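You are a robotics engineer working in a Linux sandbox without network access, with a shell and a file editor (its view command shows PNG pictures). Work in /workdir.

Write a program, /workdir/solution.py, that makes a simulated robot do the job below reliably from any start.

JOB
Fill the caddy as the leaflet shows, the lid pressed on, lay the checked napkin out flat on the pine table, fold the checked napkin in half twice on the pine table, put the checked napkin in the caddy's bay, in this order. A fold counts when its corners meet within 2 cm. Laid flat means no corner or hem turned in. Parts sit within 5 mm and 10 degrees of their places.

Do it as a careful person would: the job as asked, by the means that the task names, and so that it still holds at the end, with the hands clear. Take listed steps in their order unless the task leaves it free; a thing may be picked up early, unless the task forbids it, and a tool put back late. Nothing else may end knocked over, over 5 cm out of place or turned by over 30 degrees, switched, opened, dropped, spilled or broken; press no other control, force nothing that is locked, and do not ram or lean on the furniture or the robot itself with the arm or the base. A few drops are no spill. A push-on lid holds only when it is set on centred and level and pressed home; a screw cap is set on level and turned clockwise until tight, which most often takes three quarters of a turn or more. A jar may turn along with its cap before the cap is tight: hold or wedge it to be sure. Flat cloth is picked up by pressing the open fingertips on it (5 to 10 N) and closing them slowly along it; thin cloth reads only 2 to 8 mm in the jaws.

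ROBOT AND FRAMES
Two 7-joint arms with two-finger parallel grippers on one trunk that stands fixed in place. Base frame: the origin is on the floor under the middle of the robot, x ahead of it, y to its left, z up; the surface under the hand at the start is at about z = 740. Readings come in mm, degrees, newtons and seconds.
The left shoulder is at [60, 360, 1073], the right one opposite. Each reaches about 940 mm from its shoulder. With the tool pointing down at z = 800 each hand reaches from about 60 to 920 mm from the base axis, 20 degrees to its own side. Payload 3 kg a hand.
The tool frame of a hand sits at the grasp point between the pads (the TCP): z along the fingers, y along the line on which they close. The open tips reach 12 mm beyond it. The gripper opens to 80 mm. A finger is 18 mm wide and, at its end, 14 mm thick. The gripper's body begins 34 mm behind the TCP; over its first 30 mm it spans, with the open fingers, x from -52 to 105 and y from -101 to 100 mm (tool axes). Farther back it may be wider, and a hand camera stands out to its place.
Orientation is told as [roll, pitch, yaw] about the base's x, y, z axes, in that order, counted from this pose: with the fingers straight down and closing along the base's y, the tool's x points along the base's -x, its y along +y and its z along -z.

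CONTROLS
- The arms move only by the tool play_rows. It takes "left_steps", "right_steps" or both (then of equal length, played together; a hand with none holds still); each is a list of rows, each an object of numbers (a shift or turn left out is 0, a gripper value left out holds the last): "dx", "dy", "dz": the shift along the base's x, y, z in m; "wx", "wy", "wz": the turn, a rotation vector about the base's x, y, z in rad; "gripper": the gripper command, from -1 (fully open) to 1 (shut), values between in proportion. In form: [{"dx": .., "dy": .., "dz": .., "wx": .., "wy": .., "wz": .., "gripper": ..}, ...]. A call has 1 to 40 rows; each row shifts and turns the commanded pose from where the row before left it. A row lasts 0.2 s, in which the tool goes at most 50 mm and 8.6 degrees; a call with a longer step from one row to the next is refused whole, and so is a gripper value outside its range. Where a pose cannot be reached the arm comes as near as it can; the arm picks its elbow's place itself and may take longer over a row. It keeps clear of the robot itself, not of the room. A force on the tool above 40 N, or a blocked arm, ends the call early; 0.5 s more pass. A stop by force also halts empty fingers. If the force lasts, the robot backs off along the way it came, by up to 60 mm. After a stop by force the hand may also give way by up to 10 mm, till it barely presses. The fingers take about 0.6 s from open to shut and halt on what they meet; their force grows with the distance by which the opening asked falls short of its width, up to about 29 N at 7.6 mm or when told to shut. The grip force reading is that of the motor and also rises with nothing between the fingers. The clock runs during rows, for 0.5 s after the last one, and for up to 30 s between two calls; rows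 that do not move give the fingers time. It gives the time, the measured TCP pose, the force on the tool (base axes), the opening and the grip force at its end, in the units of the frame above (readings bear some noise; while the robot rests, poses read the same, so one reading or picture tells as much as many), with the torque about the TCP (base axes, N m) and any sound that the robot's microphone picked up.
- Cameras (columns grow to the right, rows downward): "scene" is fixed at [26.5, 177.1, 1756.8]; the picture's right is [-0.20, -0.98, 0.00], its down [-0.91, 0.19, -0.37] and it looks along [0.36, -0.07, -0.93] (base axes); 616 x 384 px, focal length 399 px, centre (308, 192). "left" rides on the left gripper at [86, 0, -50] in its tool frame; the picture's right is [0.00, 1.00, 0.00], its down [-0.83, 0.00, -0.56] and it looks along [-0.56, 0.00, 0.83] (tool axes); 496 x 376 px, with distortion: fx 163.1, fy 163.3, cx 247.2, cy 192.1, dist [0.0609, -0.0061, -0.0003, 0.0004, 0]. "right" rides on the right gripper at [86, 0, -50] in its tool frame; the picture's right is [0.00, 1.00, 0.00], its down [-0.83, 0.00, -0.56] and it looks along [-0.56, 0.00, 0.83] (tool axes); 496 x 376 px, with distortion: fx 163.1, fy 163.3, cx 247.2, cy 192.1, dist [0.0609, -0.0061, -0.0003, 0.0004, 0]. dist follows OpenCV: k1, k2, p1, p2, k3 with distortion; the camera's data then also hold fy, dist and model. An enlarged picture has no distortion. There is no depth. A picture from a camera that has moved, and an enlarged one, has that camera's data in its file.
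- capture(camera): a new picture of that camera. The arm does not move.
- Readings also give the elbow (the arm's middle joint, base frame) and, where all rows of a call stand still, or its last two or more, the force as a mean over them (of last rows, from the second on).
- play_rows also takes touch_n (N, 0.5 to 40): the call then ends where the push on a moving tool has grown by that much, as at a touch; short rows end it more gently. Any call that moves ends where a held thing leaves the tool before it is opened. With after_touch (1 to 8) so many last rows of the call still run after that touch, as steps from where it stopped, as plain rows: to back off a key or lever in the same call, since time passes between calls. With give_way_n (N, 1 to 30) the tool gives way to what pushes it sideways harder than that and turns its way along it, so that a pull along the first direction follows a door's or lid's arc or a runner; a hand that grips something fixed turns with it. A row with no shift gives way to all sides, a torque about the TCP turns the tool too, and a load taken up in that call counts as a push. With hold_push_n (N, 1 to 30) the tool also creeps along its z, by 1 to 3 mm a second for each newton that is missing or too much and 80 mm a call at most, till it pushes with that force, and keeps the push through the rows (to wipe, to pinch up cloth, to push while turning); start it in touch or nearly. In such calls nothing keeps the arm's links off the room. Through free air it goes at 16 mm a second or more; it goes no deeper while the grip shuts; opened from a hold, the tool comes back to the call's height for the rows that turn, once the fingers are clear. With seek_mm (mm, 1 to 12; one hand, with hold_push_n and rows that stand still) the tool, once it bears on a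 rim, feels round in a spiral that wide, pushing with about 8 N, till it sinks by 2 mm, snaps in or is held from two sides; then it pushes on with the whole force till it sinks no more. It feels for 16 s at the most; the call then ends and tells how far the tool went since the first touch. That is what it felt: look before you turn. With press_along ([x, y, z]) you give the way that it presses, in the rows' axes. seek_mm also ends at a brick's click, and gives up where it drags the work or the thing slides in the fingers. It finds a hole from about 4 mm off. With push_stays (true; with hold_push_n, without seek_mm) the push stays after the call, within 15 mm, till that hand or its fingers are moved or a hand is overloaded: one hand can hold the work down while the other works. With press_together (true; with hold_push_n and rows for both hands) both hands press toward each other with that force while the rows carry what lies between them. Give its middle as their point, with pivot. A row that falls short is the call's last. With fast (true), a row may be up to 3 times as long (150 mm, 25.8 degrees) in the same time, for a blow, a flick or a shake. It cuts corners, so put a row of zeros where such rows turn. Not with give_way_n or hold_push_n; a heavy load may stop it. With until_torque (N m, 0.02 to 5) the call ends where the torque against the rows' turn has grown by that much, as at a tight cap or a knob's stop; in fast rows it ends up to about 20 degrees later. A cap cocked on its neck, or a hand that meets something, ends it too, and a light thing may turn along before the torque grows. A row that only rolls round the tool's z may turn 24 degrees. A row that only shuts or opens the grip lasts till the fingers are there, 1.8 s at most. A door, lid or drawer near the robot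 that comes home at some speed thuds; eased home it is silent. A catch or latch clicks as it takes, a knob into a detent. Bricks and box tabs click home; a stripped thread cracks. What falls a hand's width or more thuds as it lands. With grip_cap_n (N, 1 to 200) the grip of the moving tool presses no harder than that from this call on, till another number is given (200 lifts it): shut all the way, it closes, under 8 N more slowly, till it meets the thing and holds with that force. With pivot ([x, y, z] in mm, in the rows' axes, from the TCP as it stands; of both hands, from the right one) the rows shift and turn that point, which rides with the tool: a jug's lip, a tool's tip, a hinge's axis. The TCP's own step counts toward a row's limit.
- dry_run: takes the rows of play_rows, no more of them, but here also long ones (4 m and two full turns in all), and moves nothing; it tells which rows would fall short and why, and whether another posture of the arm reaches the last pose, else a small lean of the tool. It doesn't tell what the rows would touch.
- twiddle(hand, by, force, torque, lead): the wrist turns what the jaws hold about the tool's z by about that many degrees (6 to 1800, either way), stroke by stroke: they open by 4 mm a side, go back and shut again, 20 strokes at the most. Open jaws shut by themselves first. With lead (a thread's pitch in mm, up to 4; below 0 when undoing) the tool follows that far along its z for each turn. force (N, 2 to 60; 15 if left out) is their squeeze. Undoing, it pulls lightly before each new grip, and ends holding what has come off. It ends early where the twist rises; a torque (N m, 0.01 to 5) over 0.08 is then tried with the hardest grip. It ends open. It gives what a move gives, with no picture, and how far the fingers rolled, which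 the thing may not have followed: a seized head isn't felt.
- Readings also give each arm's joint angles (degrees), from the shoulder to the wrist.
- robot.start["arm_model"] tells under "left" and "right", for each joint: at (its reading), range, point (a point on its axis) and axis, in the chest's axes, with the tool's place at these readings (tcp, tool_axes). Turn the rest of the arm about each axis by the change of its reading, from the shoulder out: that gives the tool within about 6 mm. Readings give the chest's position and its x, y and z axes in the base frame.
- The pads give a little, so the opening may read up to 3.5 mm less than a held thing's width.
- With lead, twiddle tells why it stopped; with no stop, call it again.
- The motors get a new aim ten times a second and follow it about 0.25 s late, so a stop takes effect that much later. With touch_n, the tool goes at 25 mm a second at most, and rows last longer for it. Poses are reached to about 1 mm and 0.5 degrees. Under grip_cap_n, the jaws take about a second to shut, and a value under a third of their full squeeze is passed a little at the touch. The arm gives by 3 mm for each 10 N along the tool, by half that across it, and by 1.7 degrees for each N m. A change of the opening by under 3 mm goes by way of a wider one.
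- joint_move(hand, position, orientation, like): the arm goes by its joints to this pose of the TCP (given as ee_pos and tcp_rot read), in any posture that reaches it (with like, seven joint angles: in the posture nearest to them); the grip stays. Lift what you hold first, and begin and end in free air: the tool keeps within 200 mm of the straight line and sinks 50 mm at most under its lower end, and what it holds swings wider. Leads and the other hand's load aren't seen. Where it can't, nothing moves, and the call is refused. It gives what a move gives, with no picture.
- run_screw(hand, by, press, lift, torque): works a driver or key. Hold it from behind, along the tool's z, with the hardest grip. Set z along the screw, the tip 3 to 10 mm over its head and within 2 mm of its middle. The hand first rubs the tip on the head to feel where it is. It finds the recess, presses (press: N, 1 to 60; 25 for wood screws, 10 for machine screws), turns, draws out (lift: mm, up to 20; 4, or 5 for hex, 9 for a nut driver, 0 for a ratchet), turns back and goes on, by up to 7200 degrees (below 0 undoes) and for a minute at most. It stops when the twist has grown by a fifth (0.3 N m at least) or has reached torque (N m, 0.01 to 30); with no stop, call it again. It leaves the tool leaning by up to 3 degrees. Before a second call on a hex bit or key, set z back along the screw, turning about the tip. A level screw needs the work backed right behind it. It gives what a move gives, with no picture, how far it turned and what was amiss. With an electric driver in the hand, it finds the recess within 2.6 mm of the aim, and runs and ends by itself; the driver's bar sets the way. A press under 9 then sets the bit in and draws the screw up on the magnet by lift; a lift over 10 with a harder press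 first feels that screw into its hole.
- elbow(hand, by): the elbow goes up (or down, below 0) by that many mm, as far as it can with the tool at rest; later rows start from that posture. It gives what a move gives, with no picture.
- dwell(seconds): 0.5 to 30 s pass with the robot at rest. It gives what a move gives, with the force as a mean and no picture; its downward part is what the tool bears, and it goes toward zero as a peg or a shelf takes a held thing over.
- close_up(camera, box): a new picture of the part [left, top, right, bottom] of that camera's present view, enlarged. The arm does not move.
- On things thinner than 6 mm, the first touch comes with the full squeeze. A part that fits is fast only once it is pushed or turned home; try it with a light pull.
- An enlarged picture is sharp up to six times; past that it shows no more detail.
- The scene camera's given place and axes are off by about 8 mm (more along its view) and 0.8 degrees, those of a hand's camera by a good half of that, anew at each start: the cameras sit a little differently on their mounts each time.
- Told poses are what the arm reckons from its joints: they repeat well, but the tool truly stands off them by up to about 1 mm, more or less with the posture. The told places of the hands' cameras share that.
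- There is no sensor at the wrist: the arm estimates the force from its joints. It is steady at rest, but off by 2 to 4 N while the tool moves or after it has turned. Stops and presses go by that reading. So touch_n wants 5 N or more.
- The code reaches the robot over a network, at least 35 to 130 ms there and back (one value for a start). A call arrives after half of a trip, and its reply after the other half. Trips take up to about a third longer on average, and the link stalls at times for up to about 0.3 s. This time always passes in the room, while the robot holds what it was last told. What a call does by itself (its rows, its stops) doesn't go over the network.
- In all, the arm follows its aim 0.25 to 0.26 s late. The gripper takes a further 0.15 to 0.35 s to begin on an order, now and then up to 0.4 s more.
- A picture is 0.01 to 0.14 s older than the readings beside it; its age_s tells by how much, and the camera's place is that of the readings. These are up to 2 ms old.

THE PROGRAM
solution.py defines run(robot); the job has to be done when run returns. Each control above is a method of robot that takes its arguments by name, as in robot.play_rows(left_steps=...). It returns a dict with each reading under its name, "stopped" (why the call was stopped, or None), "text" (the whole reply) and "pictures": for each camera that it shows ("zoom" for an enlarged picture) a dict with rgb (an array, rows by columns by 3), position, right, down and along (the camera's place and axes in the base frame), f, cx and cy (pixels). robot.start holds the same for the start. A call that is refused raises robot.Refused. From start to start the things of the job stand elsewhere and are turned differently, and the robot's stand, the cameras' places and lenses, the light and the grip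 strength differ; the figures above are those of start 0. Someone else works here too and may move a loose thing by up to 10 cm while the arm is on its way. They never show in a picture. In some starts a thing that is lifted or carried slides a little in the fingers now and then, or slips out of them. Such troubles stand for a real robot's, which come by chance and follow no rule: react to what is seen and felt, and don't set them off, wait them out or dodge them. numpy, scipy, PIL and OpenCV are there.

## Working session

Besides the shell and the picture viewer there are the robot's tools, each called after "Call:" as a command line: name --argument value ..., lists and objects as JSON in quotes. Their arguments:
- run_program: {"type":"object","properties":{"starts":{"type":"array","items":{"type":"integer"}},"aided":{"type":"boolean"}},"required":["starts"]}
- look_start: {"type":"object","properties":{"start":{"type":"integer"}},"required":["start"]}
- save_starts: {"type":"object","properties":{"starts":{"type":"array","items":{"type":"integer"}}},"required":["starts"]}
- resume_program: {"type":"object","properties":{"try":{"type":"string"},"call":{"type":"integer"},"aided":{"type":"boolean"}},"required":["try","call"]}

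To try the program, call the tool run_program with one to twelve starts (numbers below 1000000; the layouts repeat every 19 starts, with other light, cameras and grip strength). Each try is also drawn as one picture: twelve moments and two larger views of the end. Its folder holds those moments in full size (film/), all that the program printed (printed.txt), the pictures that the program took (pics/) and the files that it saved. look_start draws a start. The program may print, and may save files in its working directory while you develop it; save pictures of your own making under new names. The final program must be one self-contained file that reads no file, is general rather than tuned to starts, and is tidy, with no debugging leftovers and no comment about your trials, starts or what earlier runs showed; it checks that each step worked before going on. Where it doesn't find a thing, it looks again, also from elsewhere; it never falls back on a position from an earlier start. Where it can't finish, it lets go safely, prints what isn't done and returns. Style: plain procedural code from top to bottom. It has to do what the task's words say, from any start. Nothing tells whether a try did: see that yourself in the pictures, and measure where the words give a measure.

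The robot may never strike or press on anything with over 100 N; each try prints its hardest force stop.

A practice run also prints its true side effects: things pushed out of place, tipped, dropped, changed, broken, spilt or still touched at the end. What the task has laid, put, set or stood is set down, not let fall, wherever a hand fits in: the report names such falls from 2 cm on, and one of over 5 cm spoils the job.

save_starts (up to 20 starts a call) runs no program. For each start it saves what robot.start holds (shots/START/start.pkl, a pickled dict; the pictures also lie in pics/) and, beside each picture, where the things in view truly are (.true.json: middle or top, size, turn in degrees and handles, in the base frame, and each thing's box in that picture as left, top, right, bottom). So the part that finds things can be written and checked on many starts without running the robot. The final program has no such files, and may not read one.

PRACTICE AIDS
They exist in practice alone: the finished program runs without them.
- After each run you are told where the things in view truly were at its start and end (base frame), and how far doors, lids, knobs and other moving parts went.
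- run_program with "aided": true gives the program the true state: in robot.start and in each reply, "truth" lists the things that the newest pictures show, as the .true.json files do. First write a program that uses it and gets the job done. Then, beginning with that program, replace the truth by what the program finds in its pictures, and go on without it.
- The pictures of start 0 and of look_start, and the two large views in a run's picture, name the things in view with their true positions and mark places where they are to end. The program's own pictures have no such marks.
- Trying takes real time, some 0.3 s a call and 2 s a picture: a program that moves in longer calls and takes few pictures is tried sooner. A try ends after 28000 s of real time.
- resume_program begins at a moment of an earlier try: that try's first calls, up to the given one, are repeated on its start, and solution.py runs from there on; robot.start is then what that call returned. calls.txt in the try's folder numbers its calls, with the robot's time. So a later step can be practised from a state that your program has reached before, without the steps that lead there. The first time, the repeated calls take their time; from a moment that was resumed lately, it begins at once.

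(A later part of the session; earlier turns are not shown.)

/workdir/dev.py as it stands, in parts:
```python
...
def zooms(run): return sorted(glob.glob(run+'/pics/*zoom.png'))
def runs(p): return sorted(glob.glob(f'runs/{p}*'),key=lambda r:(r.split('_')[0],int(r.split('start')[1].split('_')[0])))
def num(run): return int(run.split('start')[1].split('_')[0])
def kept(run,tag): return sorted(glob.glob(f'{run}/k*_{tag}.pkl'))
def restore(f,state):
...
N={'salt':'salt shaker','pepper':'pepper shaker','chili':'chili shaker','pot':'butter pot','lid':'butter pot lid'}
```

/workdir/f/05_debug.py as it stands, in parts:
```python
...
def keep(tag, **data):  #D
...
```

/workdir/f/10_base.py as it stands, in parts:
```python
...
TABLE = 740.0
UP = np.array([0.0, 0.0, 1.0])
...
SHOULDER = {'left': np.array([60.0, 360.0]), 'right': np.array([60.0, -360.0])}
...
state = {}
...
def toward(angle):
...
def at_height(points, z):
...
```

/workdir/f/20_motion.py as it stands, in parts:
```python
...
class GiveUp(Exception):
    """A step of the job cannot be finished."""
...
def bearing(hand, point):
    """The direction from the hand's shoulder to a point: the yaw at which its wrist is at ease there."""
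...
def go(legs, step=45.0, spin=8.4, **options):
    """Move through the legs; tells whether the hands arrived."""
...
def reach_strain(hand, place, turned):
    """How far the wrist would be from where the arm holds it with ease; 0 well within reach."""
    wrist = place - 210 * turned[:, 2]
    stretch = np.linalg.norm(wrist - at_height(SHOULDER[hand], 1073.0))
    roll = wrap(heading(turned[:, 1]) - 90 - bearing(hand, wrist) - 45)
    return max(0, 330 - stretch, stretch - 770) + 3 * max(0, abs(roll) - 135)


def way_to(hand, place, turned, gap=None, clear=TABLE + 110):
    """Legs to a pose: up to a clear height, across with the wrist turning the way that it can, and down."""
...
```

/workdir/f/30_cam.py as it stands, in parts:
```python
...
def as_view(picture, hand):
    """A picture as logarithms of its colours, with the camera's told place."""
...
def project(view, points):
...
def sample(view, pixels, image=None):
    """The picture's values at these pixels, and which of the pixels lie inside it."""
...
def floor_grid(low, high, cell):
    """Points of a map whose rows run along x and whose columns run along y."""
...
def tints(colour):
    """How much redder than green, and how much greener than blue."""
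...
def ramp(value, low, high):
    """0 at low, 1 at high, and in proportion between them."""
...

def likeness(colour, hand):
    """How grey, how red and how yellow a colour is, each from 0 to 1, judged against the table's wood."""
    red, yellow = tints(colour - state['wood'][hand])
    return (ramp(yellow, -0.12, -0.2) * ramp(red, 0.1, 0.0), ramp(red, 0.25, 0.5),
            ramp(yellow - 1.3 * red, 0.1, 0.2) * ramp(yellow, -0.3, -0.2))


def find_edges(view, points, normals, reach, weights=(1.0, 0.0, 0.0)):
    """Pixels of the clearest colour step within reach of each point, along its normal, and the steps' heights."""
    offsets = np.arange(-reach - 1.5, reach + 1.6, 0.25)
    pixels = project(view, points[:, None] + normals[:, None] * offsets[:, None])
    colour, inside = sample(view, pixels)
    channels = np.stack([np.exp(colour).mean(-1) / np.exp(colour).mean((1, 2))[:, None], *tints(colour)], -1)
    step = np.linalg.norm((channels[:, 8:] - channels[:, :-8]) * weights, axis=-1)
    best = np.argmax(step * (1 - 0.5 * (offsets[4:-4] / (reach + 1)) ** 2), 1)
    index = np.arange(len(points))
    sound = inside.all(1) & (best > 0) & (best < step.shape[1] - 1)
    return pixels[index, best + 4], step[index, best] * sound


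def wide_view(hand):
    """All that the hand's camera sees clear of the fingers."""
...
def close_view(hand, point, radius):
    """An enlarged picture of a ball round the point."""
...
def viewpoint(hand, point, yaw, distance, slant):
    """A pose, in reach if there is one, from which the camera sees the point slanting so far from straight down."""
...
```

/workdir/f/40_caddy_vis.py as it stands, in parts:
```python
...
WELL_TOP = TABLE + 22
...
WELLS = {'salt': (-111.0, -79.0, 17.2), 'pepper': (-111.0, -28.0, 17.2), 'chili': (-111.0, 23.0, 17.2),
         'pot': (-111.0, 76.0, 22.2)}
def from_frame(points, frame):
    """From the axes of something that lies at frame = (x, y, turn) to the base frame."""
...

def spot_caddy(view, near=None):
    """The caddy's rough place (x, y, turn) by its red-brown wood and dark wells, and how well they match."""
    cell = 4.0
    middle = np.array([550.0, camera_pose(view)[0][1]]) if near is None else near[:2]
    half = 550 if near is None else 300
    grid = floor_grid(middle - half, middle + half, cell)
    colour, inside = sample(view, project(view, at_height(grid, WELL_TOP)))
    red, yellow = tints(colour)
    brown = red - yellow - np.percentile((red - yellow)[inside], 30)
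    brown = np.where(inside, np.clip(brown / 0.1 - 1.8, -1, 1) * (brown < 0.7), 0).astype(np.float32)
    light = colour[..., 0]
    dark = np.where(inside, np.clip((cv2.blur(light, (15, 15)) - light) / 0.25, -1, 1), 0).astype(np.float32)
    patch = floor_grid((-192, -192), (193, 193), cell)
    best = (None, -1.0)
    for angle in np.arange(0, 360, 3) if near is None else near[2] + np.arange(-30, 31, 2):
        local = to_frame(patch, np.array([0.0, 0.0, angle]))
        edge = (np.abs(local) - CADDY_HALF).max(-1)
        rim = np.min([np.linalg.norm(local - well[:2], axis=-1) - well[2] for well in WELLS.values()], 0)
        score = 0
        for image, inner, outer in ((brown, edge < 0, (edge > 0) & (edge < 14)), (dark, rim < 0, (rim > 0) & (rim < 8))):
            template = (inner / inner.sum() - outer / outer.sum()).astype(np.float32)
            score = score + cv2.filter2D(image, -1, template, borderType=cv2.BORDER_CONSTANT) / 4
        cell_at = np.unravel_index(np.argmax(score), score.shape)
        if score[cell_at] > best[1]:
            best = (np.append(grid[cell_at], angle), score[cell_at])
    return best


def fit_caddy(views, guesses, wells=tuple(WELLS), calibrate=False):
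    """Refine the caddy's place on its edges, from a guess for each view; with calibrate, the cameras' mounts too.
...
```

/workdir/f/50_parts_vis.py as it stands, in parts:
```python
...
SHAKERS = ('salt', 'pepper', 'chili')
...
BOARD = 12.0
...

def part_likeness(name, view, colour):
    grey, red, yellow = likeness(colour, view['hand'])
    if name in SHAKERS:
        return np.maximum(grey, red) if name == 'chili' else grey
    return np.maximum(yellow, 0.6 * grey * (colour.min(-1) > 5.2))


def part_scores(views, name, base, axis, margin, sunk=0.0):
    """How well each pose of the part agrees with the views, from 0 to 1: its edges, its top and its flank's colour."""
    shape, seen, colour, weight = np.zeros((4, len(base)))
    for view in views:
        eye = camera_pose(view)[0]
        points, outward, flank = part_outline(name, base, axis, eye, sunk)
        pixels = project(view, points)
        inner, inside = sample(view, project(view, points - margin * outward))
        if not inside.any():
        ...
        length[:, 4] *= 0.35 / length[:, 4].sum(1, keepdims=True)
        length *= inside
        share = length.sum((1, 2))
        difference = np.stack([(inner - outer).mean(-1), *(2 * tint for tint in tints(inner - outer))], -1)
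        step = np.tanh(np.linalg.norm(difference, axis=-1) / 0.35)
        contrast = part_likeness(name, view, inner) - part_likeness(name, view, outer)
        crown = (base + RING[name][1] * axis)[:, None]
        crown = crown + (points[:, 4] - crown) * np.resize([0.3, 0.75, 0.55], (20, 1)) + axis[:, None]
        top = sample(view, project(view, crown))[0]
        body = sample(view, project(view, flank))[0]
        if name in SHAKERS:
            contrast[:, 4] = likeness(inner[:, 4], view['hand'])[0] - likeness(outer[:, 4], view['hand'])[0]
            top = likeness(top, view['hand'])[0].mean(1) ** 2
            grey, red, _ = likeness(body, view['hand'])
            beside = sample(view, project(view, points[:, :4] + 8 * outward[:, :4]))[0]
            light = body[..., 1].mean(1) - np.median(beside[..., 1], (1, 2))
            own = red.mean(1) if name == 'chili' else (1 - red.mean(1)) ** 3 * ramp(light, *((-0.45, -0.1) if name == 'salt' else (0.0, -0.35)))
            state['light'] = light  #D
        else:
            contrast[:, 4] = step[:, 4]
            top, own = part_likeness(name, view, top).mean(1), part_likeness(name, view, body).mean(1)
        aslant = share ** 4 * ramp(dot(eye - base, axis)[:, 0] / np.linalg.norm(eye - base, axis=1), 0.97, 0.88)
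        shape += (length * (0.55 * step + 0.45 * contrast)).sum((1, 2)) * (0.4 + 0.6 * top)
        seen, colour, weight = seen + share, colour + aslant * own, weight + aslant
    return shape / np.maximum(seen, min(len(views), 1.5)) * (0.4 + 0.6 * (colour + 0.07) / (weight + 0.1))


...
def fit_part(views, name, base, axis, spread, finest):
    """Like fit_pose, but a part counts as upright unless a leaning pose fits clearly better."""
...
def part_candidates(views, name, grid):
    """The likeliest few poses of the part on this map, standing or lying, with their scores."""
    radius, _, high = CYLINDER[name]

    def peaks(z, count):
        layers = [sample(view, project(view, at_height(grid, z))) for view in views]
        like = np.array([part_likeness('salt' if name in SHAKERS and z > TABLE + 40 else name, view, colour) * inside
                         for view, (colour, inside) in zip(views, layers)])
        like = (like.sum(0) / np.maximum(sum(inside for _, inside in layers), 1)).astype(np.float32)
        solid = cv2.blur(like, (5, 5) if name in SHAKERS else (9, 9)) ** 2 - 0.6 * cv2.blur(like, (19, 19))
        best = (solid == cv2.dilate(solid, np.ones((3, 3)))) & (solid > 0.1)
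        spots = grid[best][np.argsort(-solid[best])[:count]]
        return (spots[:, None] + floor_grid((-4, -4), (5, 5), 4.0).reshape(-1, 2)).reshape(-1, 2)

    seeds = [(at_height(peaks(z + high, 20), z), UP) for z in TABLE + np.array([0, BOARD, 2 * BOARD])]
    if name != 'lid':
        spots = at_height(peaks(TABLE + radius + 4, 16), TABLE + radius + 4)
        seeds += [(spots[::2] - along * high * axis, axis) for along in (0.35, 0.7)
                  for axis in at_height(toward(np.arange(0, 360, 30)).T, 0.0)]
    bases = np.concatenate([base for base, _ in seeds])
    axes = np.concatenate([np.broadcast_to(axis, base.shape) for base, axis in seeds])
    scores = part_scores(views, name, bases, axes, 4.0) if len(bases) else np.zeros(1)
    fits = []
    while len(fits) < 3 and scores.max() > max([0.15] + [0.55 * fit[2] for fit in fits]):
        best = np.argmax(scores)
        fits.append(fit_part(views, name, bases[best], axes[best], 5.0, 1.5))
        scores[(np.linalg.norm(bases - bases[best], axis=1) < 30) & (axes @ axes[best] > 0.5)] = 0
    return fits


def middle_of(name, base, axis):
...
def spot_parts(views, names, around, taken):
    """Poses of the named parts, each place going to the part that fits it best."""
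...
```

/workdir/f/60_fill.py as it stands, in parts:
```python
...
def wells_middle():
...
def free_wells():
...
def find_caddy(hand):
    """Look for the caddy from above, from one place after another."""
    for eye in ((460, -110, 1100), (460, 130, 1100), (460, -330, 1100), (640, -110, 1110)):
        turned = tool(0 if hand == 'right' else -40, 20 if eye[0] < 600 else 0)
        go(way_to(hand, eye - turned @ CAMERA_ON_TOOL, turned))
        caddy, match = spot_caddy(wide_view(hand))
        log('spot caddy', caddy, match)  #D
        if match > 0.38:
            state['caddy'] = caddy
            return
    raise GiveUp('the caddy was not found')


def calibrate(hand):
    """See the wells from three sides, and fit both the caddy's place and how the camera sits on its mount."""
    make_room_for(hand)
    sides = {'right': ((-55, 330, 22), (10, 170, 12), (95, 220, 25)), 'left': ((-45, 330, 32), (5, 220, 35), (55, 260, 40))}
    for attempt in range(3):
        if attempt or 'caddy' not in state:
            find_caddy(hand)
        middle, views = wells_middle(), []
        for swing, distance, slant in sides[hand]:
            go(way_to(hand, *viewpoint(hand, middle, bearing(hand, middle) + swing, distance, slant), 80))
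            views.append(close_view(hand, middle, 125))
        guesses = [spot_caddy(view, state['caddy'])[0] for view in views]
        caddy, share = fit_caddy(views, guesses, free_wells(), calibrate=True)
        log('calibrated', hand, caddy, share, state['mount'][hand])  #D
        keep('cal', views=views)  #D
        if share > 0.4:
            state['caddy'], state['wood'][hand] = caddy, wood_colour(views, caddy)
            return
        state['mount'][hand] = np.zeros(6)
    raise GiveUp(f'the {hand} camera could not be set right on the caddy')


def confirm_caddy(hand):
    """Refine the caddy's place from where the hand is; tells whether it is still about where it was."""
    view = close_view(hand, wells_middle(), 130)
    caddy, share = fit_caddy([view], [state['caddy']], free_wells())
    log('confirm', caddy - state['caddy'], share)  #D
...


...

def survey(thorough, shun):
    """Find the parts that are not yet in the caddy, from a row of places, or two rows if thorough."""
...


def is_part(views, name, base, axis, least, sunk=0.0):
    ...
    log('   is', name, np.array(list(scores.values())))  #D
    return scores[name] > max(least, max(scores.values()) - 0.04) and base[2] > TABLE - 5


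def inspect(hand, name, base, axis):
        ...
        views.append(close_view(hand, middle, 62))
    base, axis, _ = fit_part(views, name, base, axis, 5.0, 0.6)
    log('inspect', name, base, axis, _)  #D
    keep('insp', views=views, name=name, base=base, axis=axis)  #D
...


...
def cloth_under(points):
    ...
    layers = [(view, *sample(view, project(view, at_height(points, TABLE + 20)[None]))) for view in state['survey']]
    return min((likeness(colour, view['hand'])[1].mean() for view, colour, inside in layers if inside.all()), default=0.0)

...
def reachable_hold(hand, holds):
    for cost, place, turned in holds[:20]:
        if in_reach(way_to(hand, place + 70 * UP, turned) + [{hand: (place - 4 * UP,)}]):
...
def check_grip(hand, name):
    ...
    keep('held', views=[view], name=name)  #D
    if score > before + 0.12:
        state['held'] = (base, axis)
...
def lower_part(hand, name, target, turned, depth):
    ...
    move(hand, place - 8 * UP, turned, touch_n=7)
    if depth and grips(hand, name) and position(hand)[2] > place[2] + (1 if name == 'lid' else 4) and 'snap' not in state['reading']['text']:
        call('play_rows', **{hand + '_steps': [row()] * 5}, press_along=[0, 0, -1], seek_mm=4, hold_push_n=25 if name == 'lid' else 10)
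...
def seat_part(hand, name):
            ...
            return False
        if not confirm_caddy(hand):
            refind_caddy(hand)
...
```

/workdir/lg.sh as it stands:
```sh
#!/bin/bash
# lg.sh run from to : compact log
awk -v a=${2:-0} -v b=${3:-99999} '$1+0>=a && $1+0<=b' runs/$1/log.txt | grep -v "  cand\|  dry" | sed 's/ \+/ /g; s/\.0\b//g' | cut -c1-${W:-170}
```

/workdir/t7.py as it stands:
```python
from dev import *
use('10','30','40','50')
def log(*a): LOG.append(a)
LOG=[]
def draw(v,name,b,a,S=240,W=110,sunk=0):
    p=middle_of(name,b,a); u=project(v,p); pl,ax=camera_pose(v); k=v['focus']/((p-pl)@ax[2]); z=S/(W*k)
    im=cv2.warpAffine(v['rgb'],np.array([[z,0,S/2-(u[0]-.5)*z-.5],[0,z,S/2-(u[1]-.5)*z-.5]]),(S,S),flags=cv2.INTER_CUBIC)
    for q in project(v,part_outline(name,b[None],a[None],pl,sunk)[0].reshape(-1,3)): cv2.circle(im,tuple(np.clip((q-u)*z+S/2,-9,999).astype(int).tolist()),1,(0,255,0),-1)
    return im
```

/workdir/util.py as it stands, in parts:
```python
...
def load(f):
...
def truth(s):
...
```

```bash
cd /workdir && python3 - <<'E'
def sub(f,*pairs):
    s=open(f).read()
    for a,b in zip(pairs[::2],pairs[1::2]):
        assert a in s,(f,a); s=s.replace(a,b)
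    open(f,'w').write(s)
open('ed.py','w').write('''def sub(f,*pairs):
    s=open('/workdir/f/'+f).read()
    for a,b in zip(pairs[::2],pairs[1::2]):
        assert a in s,(f,a); s=s.replace(a,b)
    open('/workdir/f/'+f,'w').write(s)
def between(f,a,b,new):
    s=open('/workdir/f/'+f).read(); i=s.index(a); j=s.index(b,i) if b else len(s)
    open('/workdir/f/'+f,'w').write(s[:i]+new+s[j:])
''')
from ed import *
between('30_cam.py','def likeness(','def find_edges','''def likeness(colour, hand):
    """How grey, red, yellow and butter-pale a colour is, each from 0 to 1, judged against the table's wood."""
    colour = colour - state['wood'][hand]
    red, yellow = tints(colour)
    return {'grey': ramp(yellow, -0.12, -0.2) * ramp(red, 0.1, 0.0),
            'red': ramp(red, 0.25, 0.5),
            'yellow': ramp(yellow - 1.3 * red, 0.1, 0.2) * ramp(yellow, -0.3, -0.2),
            'pale': ramp(red, -0.05, -0.12) * ramp(yellow, 0.4, 0.25) * ramp(colour[..., 1], -0.15, 0.05)}


''')
between('50_parts_vis.py','def part_likeness(','def part_scores','''def part_likeness(name, view, colour):
    like = likeness(colour, view['hand'])
    if name in SHAKERS:
        return np.maximum(like['grey'], like['red']) if name == 'chili' else like['grey']
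    return np.maximum(like['yellow'], 0.6 * like['pale'])


''')
between('50_parts_vis.py',"        top = sample(view, project(view, crown))[0]","        aslant =",'''        top = likeness(sample(view, project(view, crown))[0], view['hand'])
        body = sample(view, project(view, flank))[0]
        like = likeness(body, view['hand'])
        if name in SHAKERS:
            contrast[:, 4] = part_likeness('salt', view, inner[:, 4]) - part_likeness('salt', view, outer[:, 4])
            beside = sample(view, project(view, points[:, :4] + 8 * outward[:, :4]))[0]
            light = ramp(body[..., 1].mean(1) - np.median(beside[..., 1], (1, 2)), -0.6, -0.2)
            red = like['red'].mean(1)
            top = top['grey'].mean(1) ** 2
            own = red if name == 'chili' else (1 - red) ** 3 * (light if name == 'salt' else 1 - light)
        else:
            contrast[:, 4] = step[:, 4]
            top, own = top['pale' if name == 'pot' else 'yellow'].mean(1), like['yellow'].mean(1)
''')
sub('50_parts_vis.py','''        like = np.array([part_likeness('salt' if name in SHAKERS and z > TABLE + 40 else name, view, colour) * inside
                         for view, (colour, inside) in zip(views, layers)])''','''        like = np.array([inside * (likeness(colour, view['hand'])['pale' if name == 'pot' else 'grey']
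                                   if z > TABLE + 40 else part_likeness(name, view, colour))
                         for view, (colour, inside) in zip(views, layers)])''')
sub('60_fill.py',"likeness(colour, view['hand'])[1].mean()","likeness(colour, view['hand'])['red'].mean()","max(scores.values()) - 0.04","max(scores.values()) - 0.1",
"if score > before + 0.12:","if score > before + 0.08 and np.linalg.norm(base - state['held'][0]) > 4:",
"(1 if name == 'lid' else 4)","3.5","holds[:20]","holds[:40]")
sub('20_motion.py',"    return max(0, 330 - stretch, stretch - 770) + 3","    other = np.linalg.norm(wrist[:2] - SHOULDER[hand] * [1, -1])\n    return max(0, 330 - stretch, stretch - 770, 250 - other) + 3")
E
cat > t10.py <<'E'
from t7 import *
for run in sum([runs(a) for a in sys.argv[1:]],[]):
    d=restore(kept(run,'survey')[0],state); T=truth(num(run)); LOG.clear(); t=time.time()
    F=spot_parts(d['views'],list(N),state['caddy'],[]); out=''
    for n in N:
        c=np.array(T[N[n]]['centre']); mine=[l for l in LOG if l[1]==n]
        ok=lambda l: np.linalg.norm(middle_of(n,l[2],l[3])-c)<12 and abs(np.degrees(np.arccos(l[3][2]))-T[N[n]]['tilt'])<30
        good=[l[4] for l in mine if ok(l)]; bad=[l[4] for l in mine if not ok(l)]
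        out+=' |%s %s %.2f %.2f'%(n[:3],'ok ' if n in F and ok((0,0,*F[n])) else 'BAD',max(good+[0]),max(bad+[0]))
    print(run[5:8],'%2d'%num(run),out)
E
python3 t10.py 010 011_start1 & python3 t10.py 012 011_start[2569] ; wait
```

```text
010  0  |sal ok  0.86 0.74 |pep ok  0.81 0.00 |chi ok  0.82 0.00 |pot ok  0.87 0.59 |lid ok  0.85 0.72
010  1  |sal ok  0.84 0.44 |pep ok  0.78 0.00 |chi ok  0.82 0.00 |pot ok  0.84 0.55 |lid ok  0.77 0.62
010  3  |sal ok  0.69 0.58 |pep ok  0.66 0.00 |chi ok  0.75 0.00 |pot ok  0.80 0.51 |lid ok  0.83 0.63
010  6  |sal ok  0.64 0.50 |pep ok  0.72 0.48 |chi ok  0.78 0.00 |pot ok  0.79 0.59 |lid ok  0.85 0.00
010 11  |sal ok  0.54 0.43 |pep ok  0.52 0.46 |chi ok  0.72 0.00 |pot BAD 0.00 0.61 |lid ok  0.77 0.60
010 13  |sal ok  0.73 0.50 |pep ok  0.81 0.00 |chi ok  0.73 0.35 |pot ok  0.81 0.51 |lid ok  0.77 0.60
010 15  |sal ok  0.82 0.40 |pep ok  0.70 0.56 |chi ok  0.83 0.00 |pot ok  0.88 0.56 |lid ok  0.77 0.63
010 16  |sal ok  0.82 0.58 |pep ok  0.79 0.00 |chi ok  0.82 0.00 |pot ok  0.80 0.53 |lid ok  0.81 0.66
011 10  |sal ok  0.78 0.63 |pep ok  0.68 0.00 |chi ok  0.76 0.00 |pot ok  0.84 0.53 |lid ok  0.87 0.00
011 17  |sal ok  0.86 0.42 |pep ok  0.81 0.00 |chi ok  0.87 0.00 |pot ok  0.85 0.59 |lid ok  0.85 0.64
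011 18  |sal ok  0.78 0.56 |pep ok  0.78 0.00 |chi ok  0.67 0.33 |pot ok  0.86 0.58 |lid ok  0.69 0.66
012  3  |sal ok  0.65 0.55 |pep ok  0.64 0.00 |chi ok  0.72 0.00 |pot ok  0.80 0.51 |lid ok  0.77 0.64
012  4  |sal ok  0.84 0.53 |pep ok  0.74 0.42 |chi ok  0.85 0.00 |pot ok  0.86 0.54 |lid ok  0.77 0.70
012  7  |sal ok  0.77 0.46 |pep ok  0.85 0.00 |chi ok  0.77 0.00 |pot ok  0.80 0.48 |lid ok  0.73 0.57
012  8  |sal ok  0.69 0.62 |pep ok  0.71 0.00 |chi ok  0.80 0.00 |pot ok  0.72 0.58 |lid ok  0.74 0.00
012 10  |sal ok  0.73 0.63 |pep ok  0.65 0.00 |chi ok  0.77 0.00 |pot ok  0.85 0.52 |lid ok  0.82 0.00
012 12  |sal ok  0.79 0.45 |pep ok  0.65 0.52 |chi ok  0.78 0.00 |pot ok  0.82 0.51 |lid ok  0.74 0.54
012 14  |sal ok  0.61 0.48 |pep ok  0.62 0.00 |chi ok  0.55 0.41 |pot ok  0.59 0.47 |lid ok  0.54 0.52
012 15  |sal ok  0.80 0.36 |pep ok  0.70 0.57 |chi ok  0.86 0.00 |pot ok  0.88 0.53 |lid ok  0.78 0.66
011  2  |sal ok  0.77 0.57 |pep ok  0.71 0.00 |chi ok  0.70 0.00 |pot ok  0.69 0.49 |lid ok  0.80 0.53
011  5  |sal ok  0.61 0.37 |pep ok  0.63 0.00 |chi ok  0.58 0.27 |pot BAD 0.53 0.59 |lid ok  0.70 0.60
011  6  |sal ok  0.62 0.43 |pep ok  0.74 0.50 |chi ok  0.79 0.00 |pot ok  0.79 0.58 |lid ok  0.89 0.00
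011  9  |sal ok  0.74 0.37 |pep ok  0.80 0.00 |chi ok  0.85 0.00 |pot ok  0.86 0.55 |lid ok  0.67 0.64
```

```bash
cd /workdir && python3 - <<'E'
from ed import *
between('50_parts_vis.py','    def peaks(','    bases = np.concatenate([base for base','''    def peaks(z, kinds, count):
        layers = [sample(view, project(view, at_height(grid, z))) for view in views]
        likes = [(likeness(colour, view['hand']), inside) for view, (colour, inside) in zip(views, layers)]
        spots = []
        for kind in kinds:
            like = sum(like[kind] * inside for like, inside in likes) / np.maximum(sum(inside for _, inside in likes), 1)
            solid = cv2.blur(like, (5, 5) if name in SHAKERS else (9, 9)) ** 2 - 0.6 * cv2.blur(like, (19, 19))
            best = (solid == cv2.dilate(solid, np.ones((3, 3)))) & (solid > 0.08)
            spots.append(grid[best][np.argsort(-solid[best])[:count // len(kinds)]])
        return (np.concatenate(spots)[:, None] + floor_grid((-4, -4), (5, 5), 4.0).reshape(-1, 2)).reshape(-1, 2)

    tops = {'pot': ('pale', 'yellow'), 'lid': ('yellow',)}.get(name, ('grey',))
    seeds = [(at_height(peaks(z + high, tops, 20), z), UP) for z in TABLE + np.array([0, BOARD, 2 * BOARD])]
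    if name != 'lid':
        flanks = {'pot': ('yellow',), 'chili': ('red', 'grey')}.get(name, ('grey',))
        spots = at_height(peaks(TABLE + radius + 4, flanks, 16), TABLE + radius + 4)
        seeds += [(spots[::2] - along * high * axis, axis) for along in (0.35, 0.7)
                  for axis in at_height(toward(np.arange(0, 360, 30)).T, 0.0)]
''')
sub('50_parts_vis.py','''    scores = part_scores(views, name, bases, axes, 4.0) if len(bases) else np.zeros(1)
    fits = []
    while len(fits) < 3 and''','''    scores = part_scores(views, name, bases, axes, 4.0) * (0.8 + 0.2 * axes[:, 2]) if len(bases) else np.zeros(1)
    fits = []
    while len(fits) < 4 and''')
sub('60_fill.py','''    base, axis, _ = fit_part(views, name, base, axis, 5.0, 0.6)
''','''    fits = part_candidates(views, name, floor_grid(middle[:2] - 48, middle[:2] + 49, 4.0))
    base, axis, _ = max(fits + [fit_part(views, name, base, axis, 5.0, 1.5)],
                        key=lambda fit: fit[2] - 0.003 * np.linalg.norm(middle_of(name, *fit[:2]) - middle))
    base, axis, _ = fit_part(views, name, base, axis, 2.5, 0.6)
''')
E
(python3 t10.py 010 011_start1 & python3 t10.py 012 011_start[2569] ; wait) | awk '{bad=($0~/BAD/)} bad||/ (5|11|14) /'
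cat > t16.py <<'E'
from t7 import *
from util import load
run=runs('012_start3')[0]; d=restore(kept(run,'re')[3],state); state['placed']=list(WELLS); print(state['caddy'])
import json
ims=[]
for f in zooms(run):
    j=json.load(open(f[:-4]+'.json'))
    if 175<j.get('t',0)<220 or True:
        im=cv2.imread(f)
        if abs(im.shape[1]/im.shape[0]-356/270)<0.01 and abs(j['f']/im.shape[1]*356-163)<8: ims.append(cv2.resize(im,(356,270))); print(f)
cv2.imwrite('v/a.png',np.hstack(ims[1:4]))
E
python3 t16.py
```

```text
010 11  |sal ok  0.54 0.45 |pep ok  0.52 0.46 |chi ok  0.72 0.00 |pot BAD 0.38 0.61 |lid ok  0.77 0.63
012 14  |sal ok  0.61 0.26 |pep ok  0.62 0.00 |chi ok  0.55 0.41 |pot ok  0.59 0.47 |lid ok  0.52 0.52
011  5  |sal ok  0.61 0.48 |pep ok  0.63 0.00 |chi ok  0.58 0.27 |pot BAD 0.53 0.60 |lid ok  0.70 0.61
[ 495.49 -140.19   90.69]
runs/012_start3/pics/008_zoom.png
runs/012_start3/pics/074_zoom.png
runs/012_start3/pics/270_zoom.png
```

View /workdir/v/a.png

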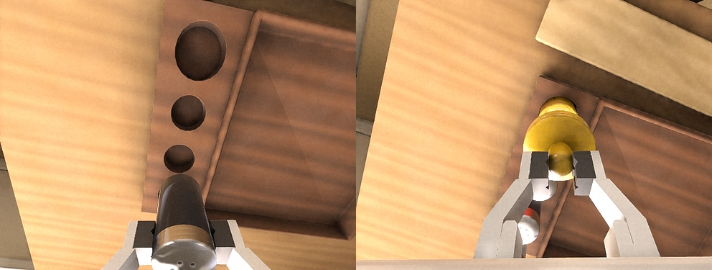

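```bash
cd /workdir && cat > t16.py <<'E'
from t7 import *
ims=[]
for r,s in (('010_start11',11),('011_start5',5)):
    run=runs(r)[0]; T=truth(s)[N['pot']]
    for f in kept(run,'insp'):
        d=restore(f,state)
        if d['name']=='pot': b,a=d['base'],d['axis']; break
    d=restore(kept(run,'survey')[0],state)
    for v in d['views']:
        col,ins=sample(v,project(v,(b+41*a)[None,None]))
        if ins.all(): c=col[0,0]-state['wood']['right']; print(s,np.array(tints(c)),c[1],state['wood']['right']); ims.append(draw(v,'pot',b,a,S=160,W=150))
top=np.hstack((ims+[ims[0]*0]*8)[:7])[...,::-1]
run=runs('012_start3')[0]
fs=[f for f in zooms(run) if 160<=int(os.path.basename(f)[:3])<=185]; print([os.path.basename(f)[:3] for f in fs])
bot=np.hstack([cv2.resize(cv2.imread(f),(280,212)) for f in fs[:4]])
cv2.imwrite('v/a.png',np.vstack([top,bot]))
E
python3 t16.py; grep -n "close_up" runs/012_start3/calls.txt | sed -n '28,40p' | cut -c1-100
```

```text
11 [-0.04  0.28] -0.1285409927368164 [5.48 5.35 5.12]
11 [-0.04  0.29] -0.409423828125 [5.48 5.35 5.12]
11 [-0.04  0.27] -0.14283227920532227 [5.48 5.35 5.12]
11 [-0.05  0.14] -0.14184045791625977 [5.48 5.35 5.12]
5 [-0.11  0.21] 0.017334461212158203 [5.18 4.95 4.54]
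5 [-0.11  0.22] 0.05709552764892578 [5.18 4.95 4.54]
5 [-0.11  0.23] -0.01213216781616211 [5.18 4.95 4.54]
5 [-0.12  0.12] 0.06266021728515625 [5.18 4.95 4.54]
['161', '162', '164', '165', '167', '168', '172', '174']
75:75 98.5 s close_up
82:82 108.3 s close_up
83:83 108.4 s close_up
89:89 115.4 s close_up
91:91 118.5 s close_up
93:93 121.3 s close_up
96:96 123.8 s close_up
103:103 133.7 s close_up
104:104 133.8 s close_up
110:110 140.9 s close_up
113:113 148.3 s close_up
115:115 151.0 s close_up
138:138 159.3 s close_up
```

View /workdir/v/a.png

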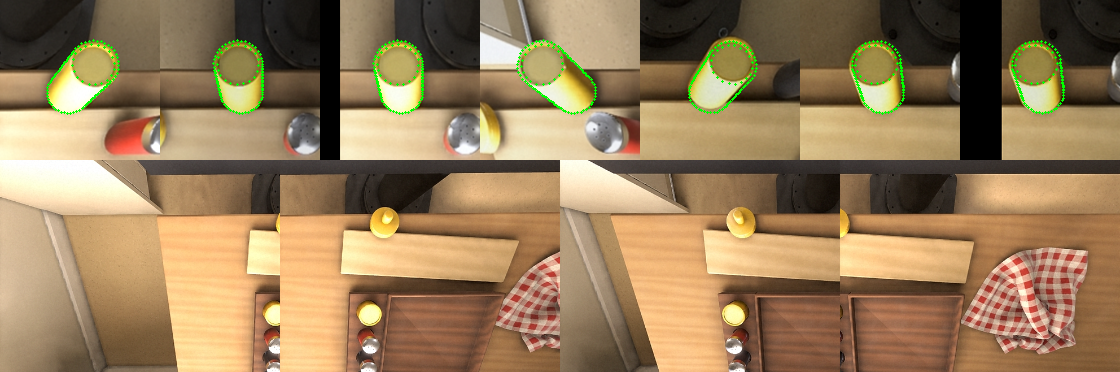

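```bash
cd /workdir && python3 - <<'E'
from ed import *
between('30_cam.py','def likeness(','def find_edges','''def likeness(colour, hand):
    """How grey, red, yellow and butter-pale a colour is, each from 0 to 1, judged against the table's wood."""
    colour = colour - state['wood'][hand]
    red, yellow = tints(colour)
    like = {'grey': ramp(yellow, -0.12, -0.2) * ramp(red, 0.1, 0.0), 'red': ramp(red, 0.25, 0.5),
            'yellow': ramp(yellow - 1.3 * red, 0.1, 0.2) * ramp(yellow, -0.3, -0.2)}
    washed_out = ramp(red, -0.05, -0.12) * ramp(colour[..., 1], -0.15, 0.05)
    return like | {'pale': np.maximum(like['yellow'], washed_out) * ramp(yellow, 0.5, 0.3)}


''')
sub('50_parts_vis.py',"like['yellow'].mean(1)\n","part_likeness(name, view, body).mean(1)\n")
sub('40_caddy_vis.py',"def spot_caddy(view, near=None):","def spot_caddy(view, wells, near=None):",
'''"""The caddy's rough place (x, y, turn) by its red-brown wood and dark wells, and how well they match."""''','''"""The caddy's rough place (x, y, turn) by its red-brown wood and these empty wells, and how well they match."""''',
'''        rim = np.min([np.linalg.norm(local - well[:2], axis=-1) - well[2] for well in WELLS.values()], 0)
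        score = 0
        for image, inner, outer in ((brown, edge < 0, (edge > 0) & (edge < 14)), (dark, rim < 0, (rim > 0) & (rim < 8))):
            template = (inner / inner.sum() - outer / outer.sum()).astype(np.float32)
            score = score + cv2.filter2D(image, -1, template, borderType=cv2.BORDER_CONSTANT) / 4
''','''        shapes = [(brown, edge, 14, 1 / 4)]
        shapes += [(dark, np.linalg.norm(local - WELLS[name][:2], axis=-1) - WELLS[name][2], 8, 1 / 16) for name in wells]
        score = 0
        for image, outside, band, weight in shapes:
            inner, outer = outside < 0, (outside > 0) & (outside < band)
            template = (inner / inner.sum() - outer / outer.sum()).astype(np.float32)
            score = score + weight * cv2.filter2D(image, -1, template, borderType=cv2.BORDER_CONSTANT)
''')
sub('60_fill.py',"spot_caddy(wide_view(hand))","spot_caddy(wide_view(hand), free_wells())","spot_caddy(view, state['caddy'])[0]","spot_caddy(view, free_wells(), state['caddy'])[0]")
between('60_fill.py','def confirm_caddy','def survey','''def confirm_caddy(hand, guess):
    """Refine the caddy's place from where the hand is; tells whether it is about there."""
    view = close_view(hand, at_height(from_frame([WELLS['pot'][0], 0.0], guess), WELL_TOP), 130)
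    caddy, share = fit_caddy([view], [guess], free_wells())
    log('confirm', caddy - state['caddy'], share)  #D
    keep('re', views=[view])  #D
    if share > 0.3:
        state['caddy'] = caddy
    return share > 0.3


def refind_caddy(hand):
    """Look at the caddy from above, and find it anew if it has been moved."""
    for swing in (0, 40, -40):
        middle = (at_height(state['caddy'], WELL_TOP) + wells_middle()) / 2
        go(way_to(hand, *viewpoint(hand, middle, bearing(hand, middle) + swing, 330, 22), clear=TABLE + 160))
        if confirm_caddy(hand, state['caddy']) or confirm_caddy(hand, spot_caddy(wide_view(hand), free_wells(), state['caddy'])[0]):
            return
    raise GiveUp('the caddy was not found again')


''')
sub('60_fill.py',"if not confirm_caddy(hand):","if not confirm_caddy(hand, state['caddy']):")
E
(python3 t10.py 010 011_start1 & python3 t10.py 012 011_start[2569] ; wait) | awk '{bad=($0~/BAD/)} bad||/ (5|11|14|8|10) /'
cat > t16.py <<'E'
from t7 import *
for r in ('012_start3','012_start8','012_start15'):
  run=runs(r)[0]; d=restore(kept(run,'re')[-1],state); true=state['caddy'].copy()
  cu=[l.split() for l in open(run+'/calls.txt') if 'close_up' in l]; Z=zooms(run)
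  ts=[float(l.split()[0]) for l in open(run+'/log.txt') if 'refind' in l]
  for t in ts[:4]:
    k=[i for i,l in enumerate(cu) if abs(float(l[1])-t)<0.6][0]; j=json.load(open(Z[k][:-4]+'.json')); j['rgb']=cv2.imread(Z[k])[...,::-1]
    v=as_view(j,'right'); g,m=spot_caddy(v,() if r!='012_start15' else tuple(WELLS),true+[60,-60,10]); print(r,t,g-true,round(m,2),fit_caddy([v],[g],())[1])
    if r=='012_start3' and t==ts[0]: cv2.imwrite('v/a.png',j['rgb'][...,::-1])
E
python3 t16.py
```

```text
010 11  |sal ok  0.54 0.45 |pep ok  0.52 0.46 |chi ok  0.72 0.00 |pot ok  0.83 0.63 |lid ok  0.78 0.63
011 10  |sal ok  0.72 0.63 |pep ok  0.68 0.00 |chi ok  0.76 0.00 |pot ok  0.84 0.59 |lid ok  0.87 0.00
012  8  |sal ok  0.69 0.62 |pep ok  0.71 0.00 |chi ok  0.80 0.00 |pot ok  0.74 0.59 |lid ok  0.74 0.00
012 10  |sal ok  0.68 0.63 |pep ok  0.65 0.00 |chi ok  0.77 0.00 |pot ok  0.85 0.56 |lid ok  0.82 0.00
012 14  |sal ok  0.61 0.26 |pep ok  0.62 0.00 |chi ok  0.55 0.41 |pot ok  0.59 0.47 |lid ok  0.53 0.55
011  5  |sal ok  0.61 0.48 |pep ok  0.63 0.00 |chi ok  0.58 0.27 |pot ok  0.71 0.61 |lid ok  0.70 0.60
012_start3 183.3 [-0.  4. -2.] 0.25 0.6527777777777778
012_start3 185.3 [-0. -4.  2.] 0.22 0.9027777777777778
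012_start3 188.9 [-0.  0. -2.] 0.25 0.6666666666666666
012_start3 211.5 [-0.  4. -2.] 0.23 0.7638888888888888
012_start8 165.5 [ 0.  4. -2.] 0.26 0.6805555555555556
012_start8 187.9 [ 0.  4. -2.] 0.26 0.7638888888888888
012_start8 221.6 [ 0.  4. -2.] 0.26 0.7083333333333334
012_start8 254.6 [ 0.  4. -2.] 0.26 0.7083333333333334
012_start15 70.5 [4. 0. 2.] 0.67 0.8472222222222222
012_start15 110.7 [4. 0. 2.] 0.67 0.8888888888888888
012_start15 152.9 [4. 0. 2.] 0.7 0.8055555555555556
012_start15 241.0 [0. 0. 0.] 0.57 0.875
```

```bash
cd /workdir
sed -n 115,200p src/lib.py; ls runs/008_start0/pics runs/007_start8/pics | head -40; python3 mm.py 008 5 256 0 -1
```

```text
def overview(hand, P, height=330, yaw=0, g=80):
    R = tool(yaw, 25)
    cam = xyz(P, 740 + height) + turn(UP, yaw) @ np.array([10, 0, 0])
    move(hand, cam - R @ np.array([86, 0, -50]), R, g)
    return call('close_up', camera=hand, box=[98, 20, 398, 247])['pictures']['zoom']

def log(*a):
    with open('log.txt', 'a') as f:
        print(*a, file=f)

def rep(tag, hand='left'):
    l = S['last']
    n = S.get('truth', {}).get('checked napkin', {})
    log(tag, 't', l['t'], l[hand + '_ee_pos'], 'F', l[hand + '_contact_force'], 'gap', gap(hand), (l['stopped'] or '')[:70], '|', str(np.array(n.get('own_corners', [])).astype(int).tolist()).replace(', ', ','), n.get('lies_open'), n.get('top_z'))

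def top_view(pic, origin, size, z=741.0, scale=1.0):
    """rows run along +x, columns along +y"""
    gx, gy = np.meshgrid(np.arange(size[0]) / scale + origin[0], np.arange(size[1]) / scale + origin[1], indexing='ij')
    uv = project(pic, np.dstack([gx, gy, np.full_like(gx, z)])).astype(np.float32) - 0.5
    img = cv2.remap(pic['rgb'], uv[..., 0], uv[..., 1], cv2.INTER_LINEAR)
    h, w = pic['rgb'].shape[:2]
    return img, (uv[..., 0] >= 0) & (uv[..., 0] <= w - 1) & (uv[..., 1] >= 0) & (uv[..., 1] <= h - 1)

def cloth_mask(img, seen):
    c = np.log(cv2.GaussianBlur(img.astype(np.float32), (0, 0), 1.0) + 4)
    yellow = c[..., 1] - c[..., 2]
    red = (c[..., 0] - c[..., 1] - yellow > 0.45) & seen
    table = np.median(yellow[seen & (cv2.dilate(red.astype(np.uint8), np.ones((31, 31))) == 0)])
    near = cv2.morphologyEx(red.astype(np.uint8), cv2.MORPH_CLOSE, np.ones((21, 21))) > 0
    cloth = np.median(yellow[near & ~red])
    m = ((yellow < (table + cloth) / 2) | red) & seen
    m = cv2.morphologyEx(m.astype(np.uint8), cv2.MORPH_OPEN, np.ones((3, 3)))
    n, lab = cv2.connectedComponents(m)
    k = np.argmax(np.bincount(lab[red], minlength=n)[1:]) + 1
    cont = max(cv2.findContours((lab == k).astype(np.uint8), cv2.RETR_EXTERNAL, cv2.CHAIN_APPROX_NONE)[0], key=len)
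    return cv2.drawContours(np.zeros_like(m), [cont], -1, 1, -1), cont[:, 0, ::-1].astype(float)

def corner_near(pic, guess, reach=45):
    origin = np.asarray(guess[:2]) - 200
    img, seen = top_view(pic, origin, (400, 400))
    m, cont = cloth_mask(img, seen)
    n = len(cont); k = 14
    a, b = np.roll(cont, k, 0) - cont, np.roll(cont, -k, 0) - cont
    cosang = (a * b).sum(1) / np.linalg.norm(a, axis=1) / np.linalg.norm(b, axis=1)
    cosang[np.linalg.norm(cont - 200, axis=1) > 18] = -2
    i = int(np.argmax(cosang))
    lines = []
    for s in (1, -1):
        P = cont[(i + s * np.arange(4, reach)) % n]
        d = np.linalg.svd(P - P.mean(0))[2][0]
        lines.append((P.mean(0), d * np.sign(d @ (P.mean(0) - cont[i]))))
    t = np.linalg.solve(np.c_[lines[0][1], -lines[1][1]], lines[1][0] - lines[0][0])
    c = lines[0][0] + t[0] * lines[0][1] + origin
    e1, e2 = lines[0][1], lines[1][1]
    if e1[0] * e2[1] - e1[1] * e2[0] < 0: e1, e2 = e2, e1
    return c, e1, e2
runs/007_start8/pics:
000_left.json
000_left.png
000_right.json
000_right.png
000_scene.json
000_scene.png
002_zoom.json
002_zoom.png
013_scene.json
013_scene.png
021_zoom.json
021_zoom.png
024_zoom.json
024_zoom.png

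runs/008_start0/pics:
000_left.json
000_left.png
000_right.json
000_right.png
000_scene.json
000_scene.png
002_zoom.json
002_zoom.png
005_zoom.json
005_zoom.png
008_zoom.json
008_zoom.png
010_zoom.json
010_zoom.png
016_zoom.json
016_zoom.png
```

View /workdir/v/a.png

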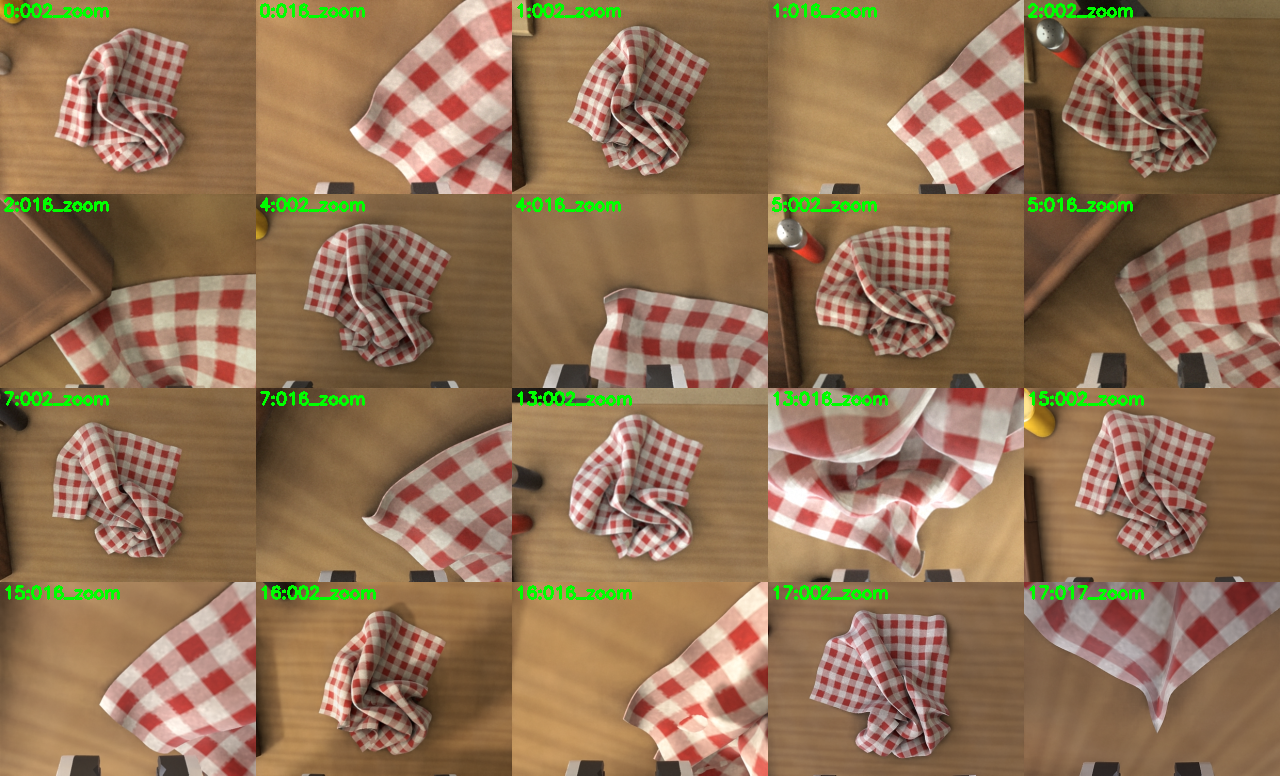

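```bash
cd /workdir && python3 - <<'E'
from t7 import *
f='runs/007_start8/pics/024_zoom'; j=json.load(open(f+'.json')); j['rgb']=cv2.imread(f+'.png')[...,::-1]; print(j['rgb'].shape,j['f'],j['position'])
state['mount']={'left':np.zeros(6)}; v=as_view(j,'left')
g=floor_grid((310,110),(710,510),0.5); im,_=sample(v,project(v,at_height(g,741.)),j['rgb'].copy())
cv2.imwrite('v/a.png',im[::-1,::-1,::-1])
E
tail -3 runs/007_start8/log.txt | cut -c1-200
```

```text
(375, 496, 3) 281.5 [515.2, 309.3, 1080.7]
rel t 28.8 [354.1, 467.7, 857.1] F [0.5, 0.5, 0.5] gap 23.8  | [[657,478,742],[627,168,741],[342,155,755],[346,470,741]] 0.96 755.0
look t 33.0 [571.7, 309.5, 998.3] F [0.8, 0.0, 1.3] gap 79.6  | [[657,478,742],[627,168,741],[342,155,755],[346,470,741]] 0.96 755.0
waited t 38.7 [571.9, 310.0, 998.2] F [1.1, -0.8, 1.7] gap 79.6  | [[657,478,742],[627,168,741],[342,155,755],[346,470,741]] 0.96 755.0
```

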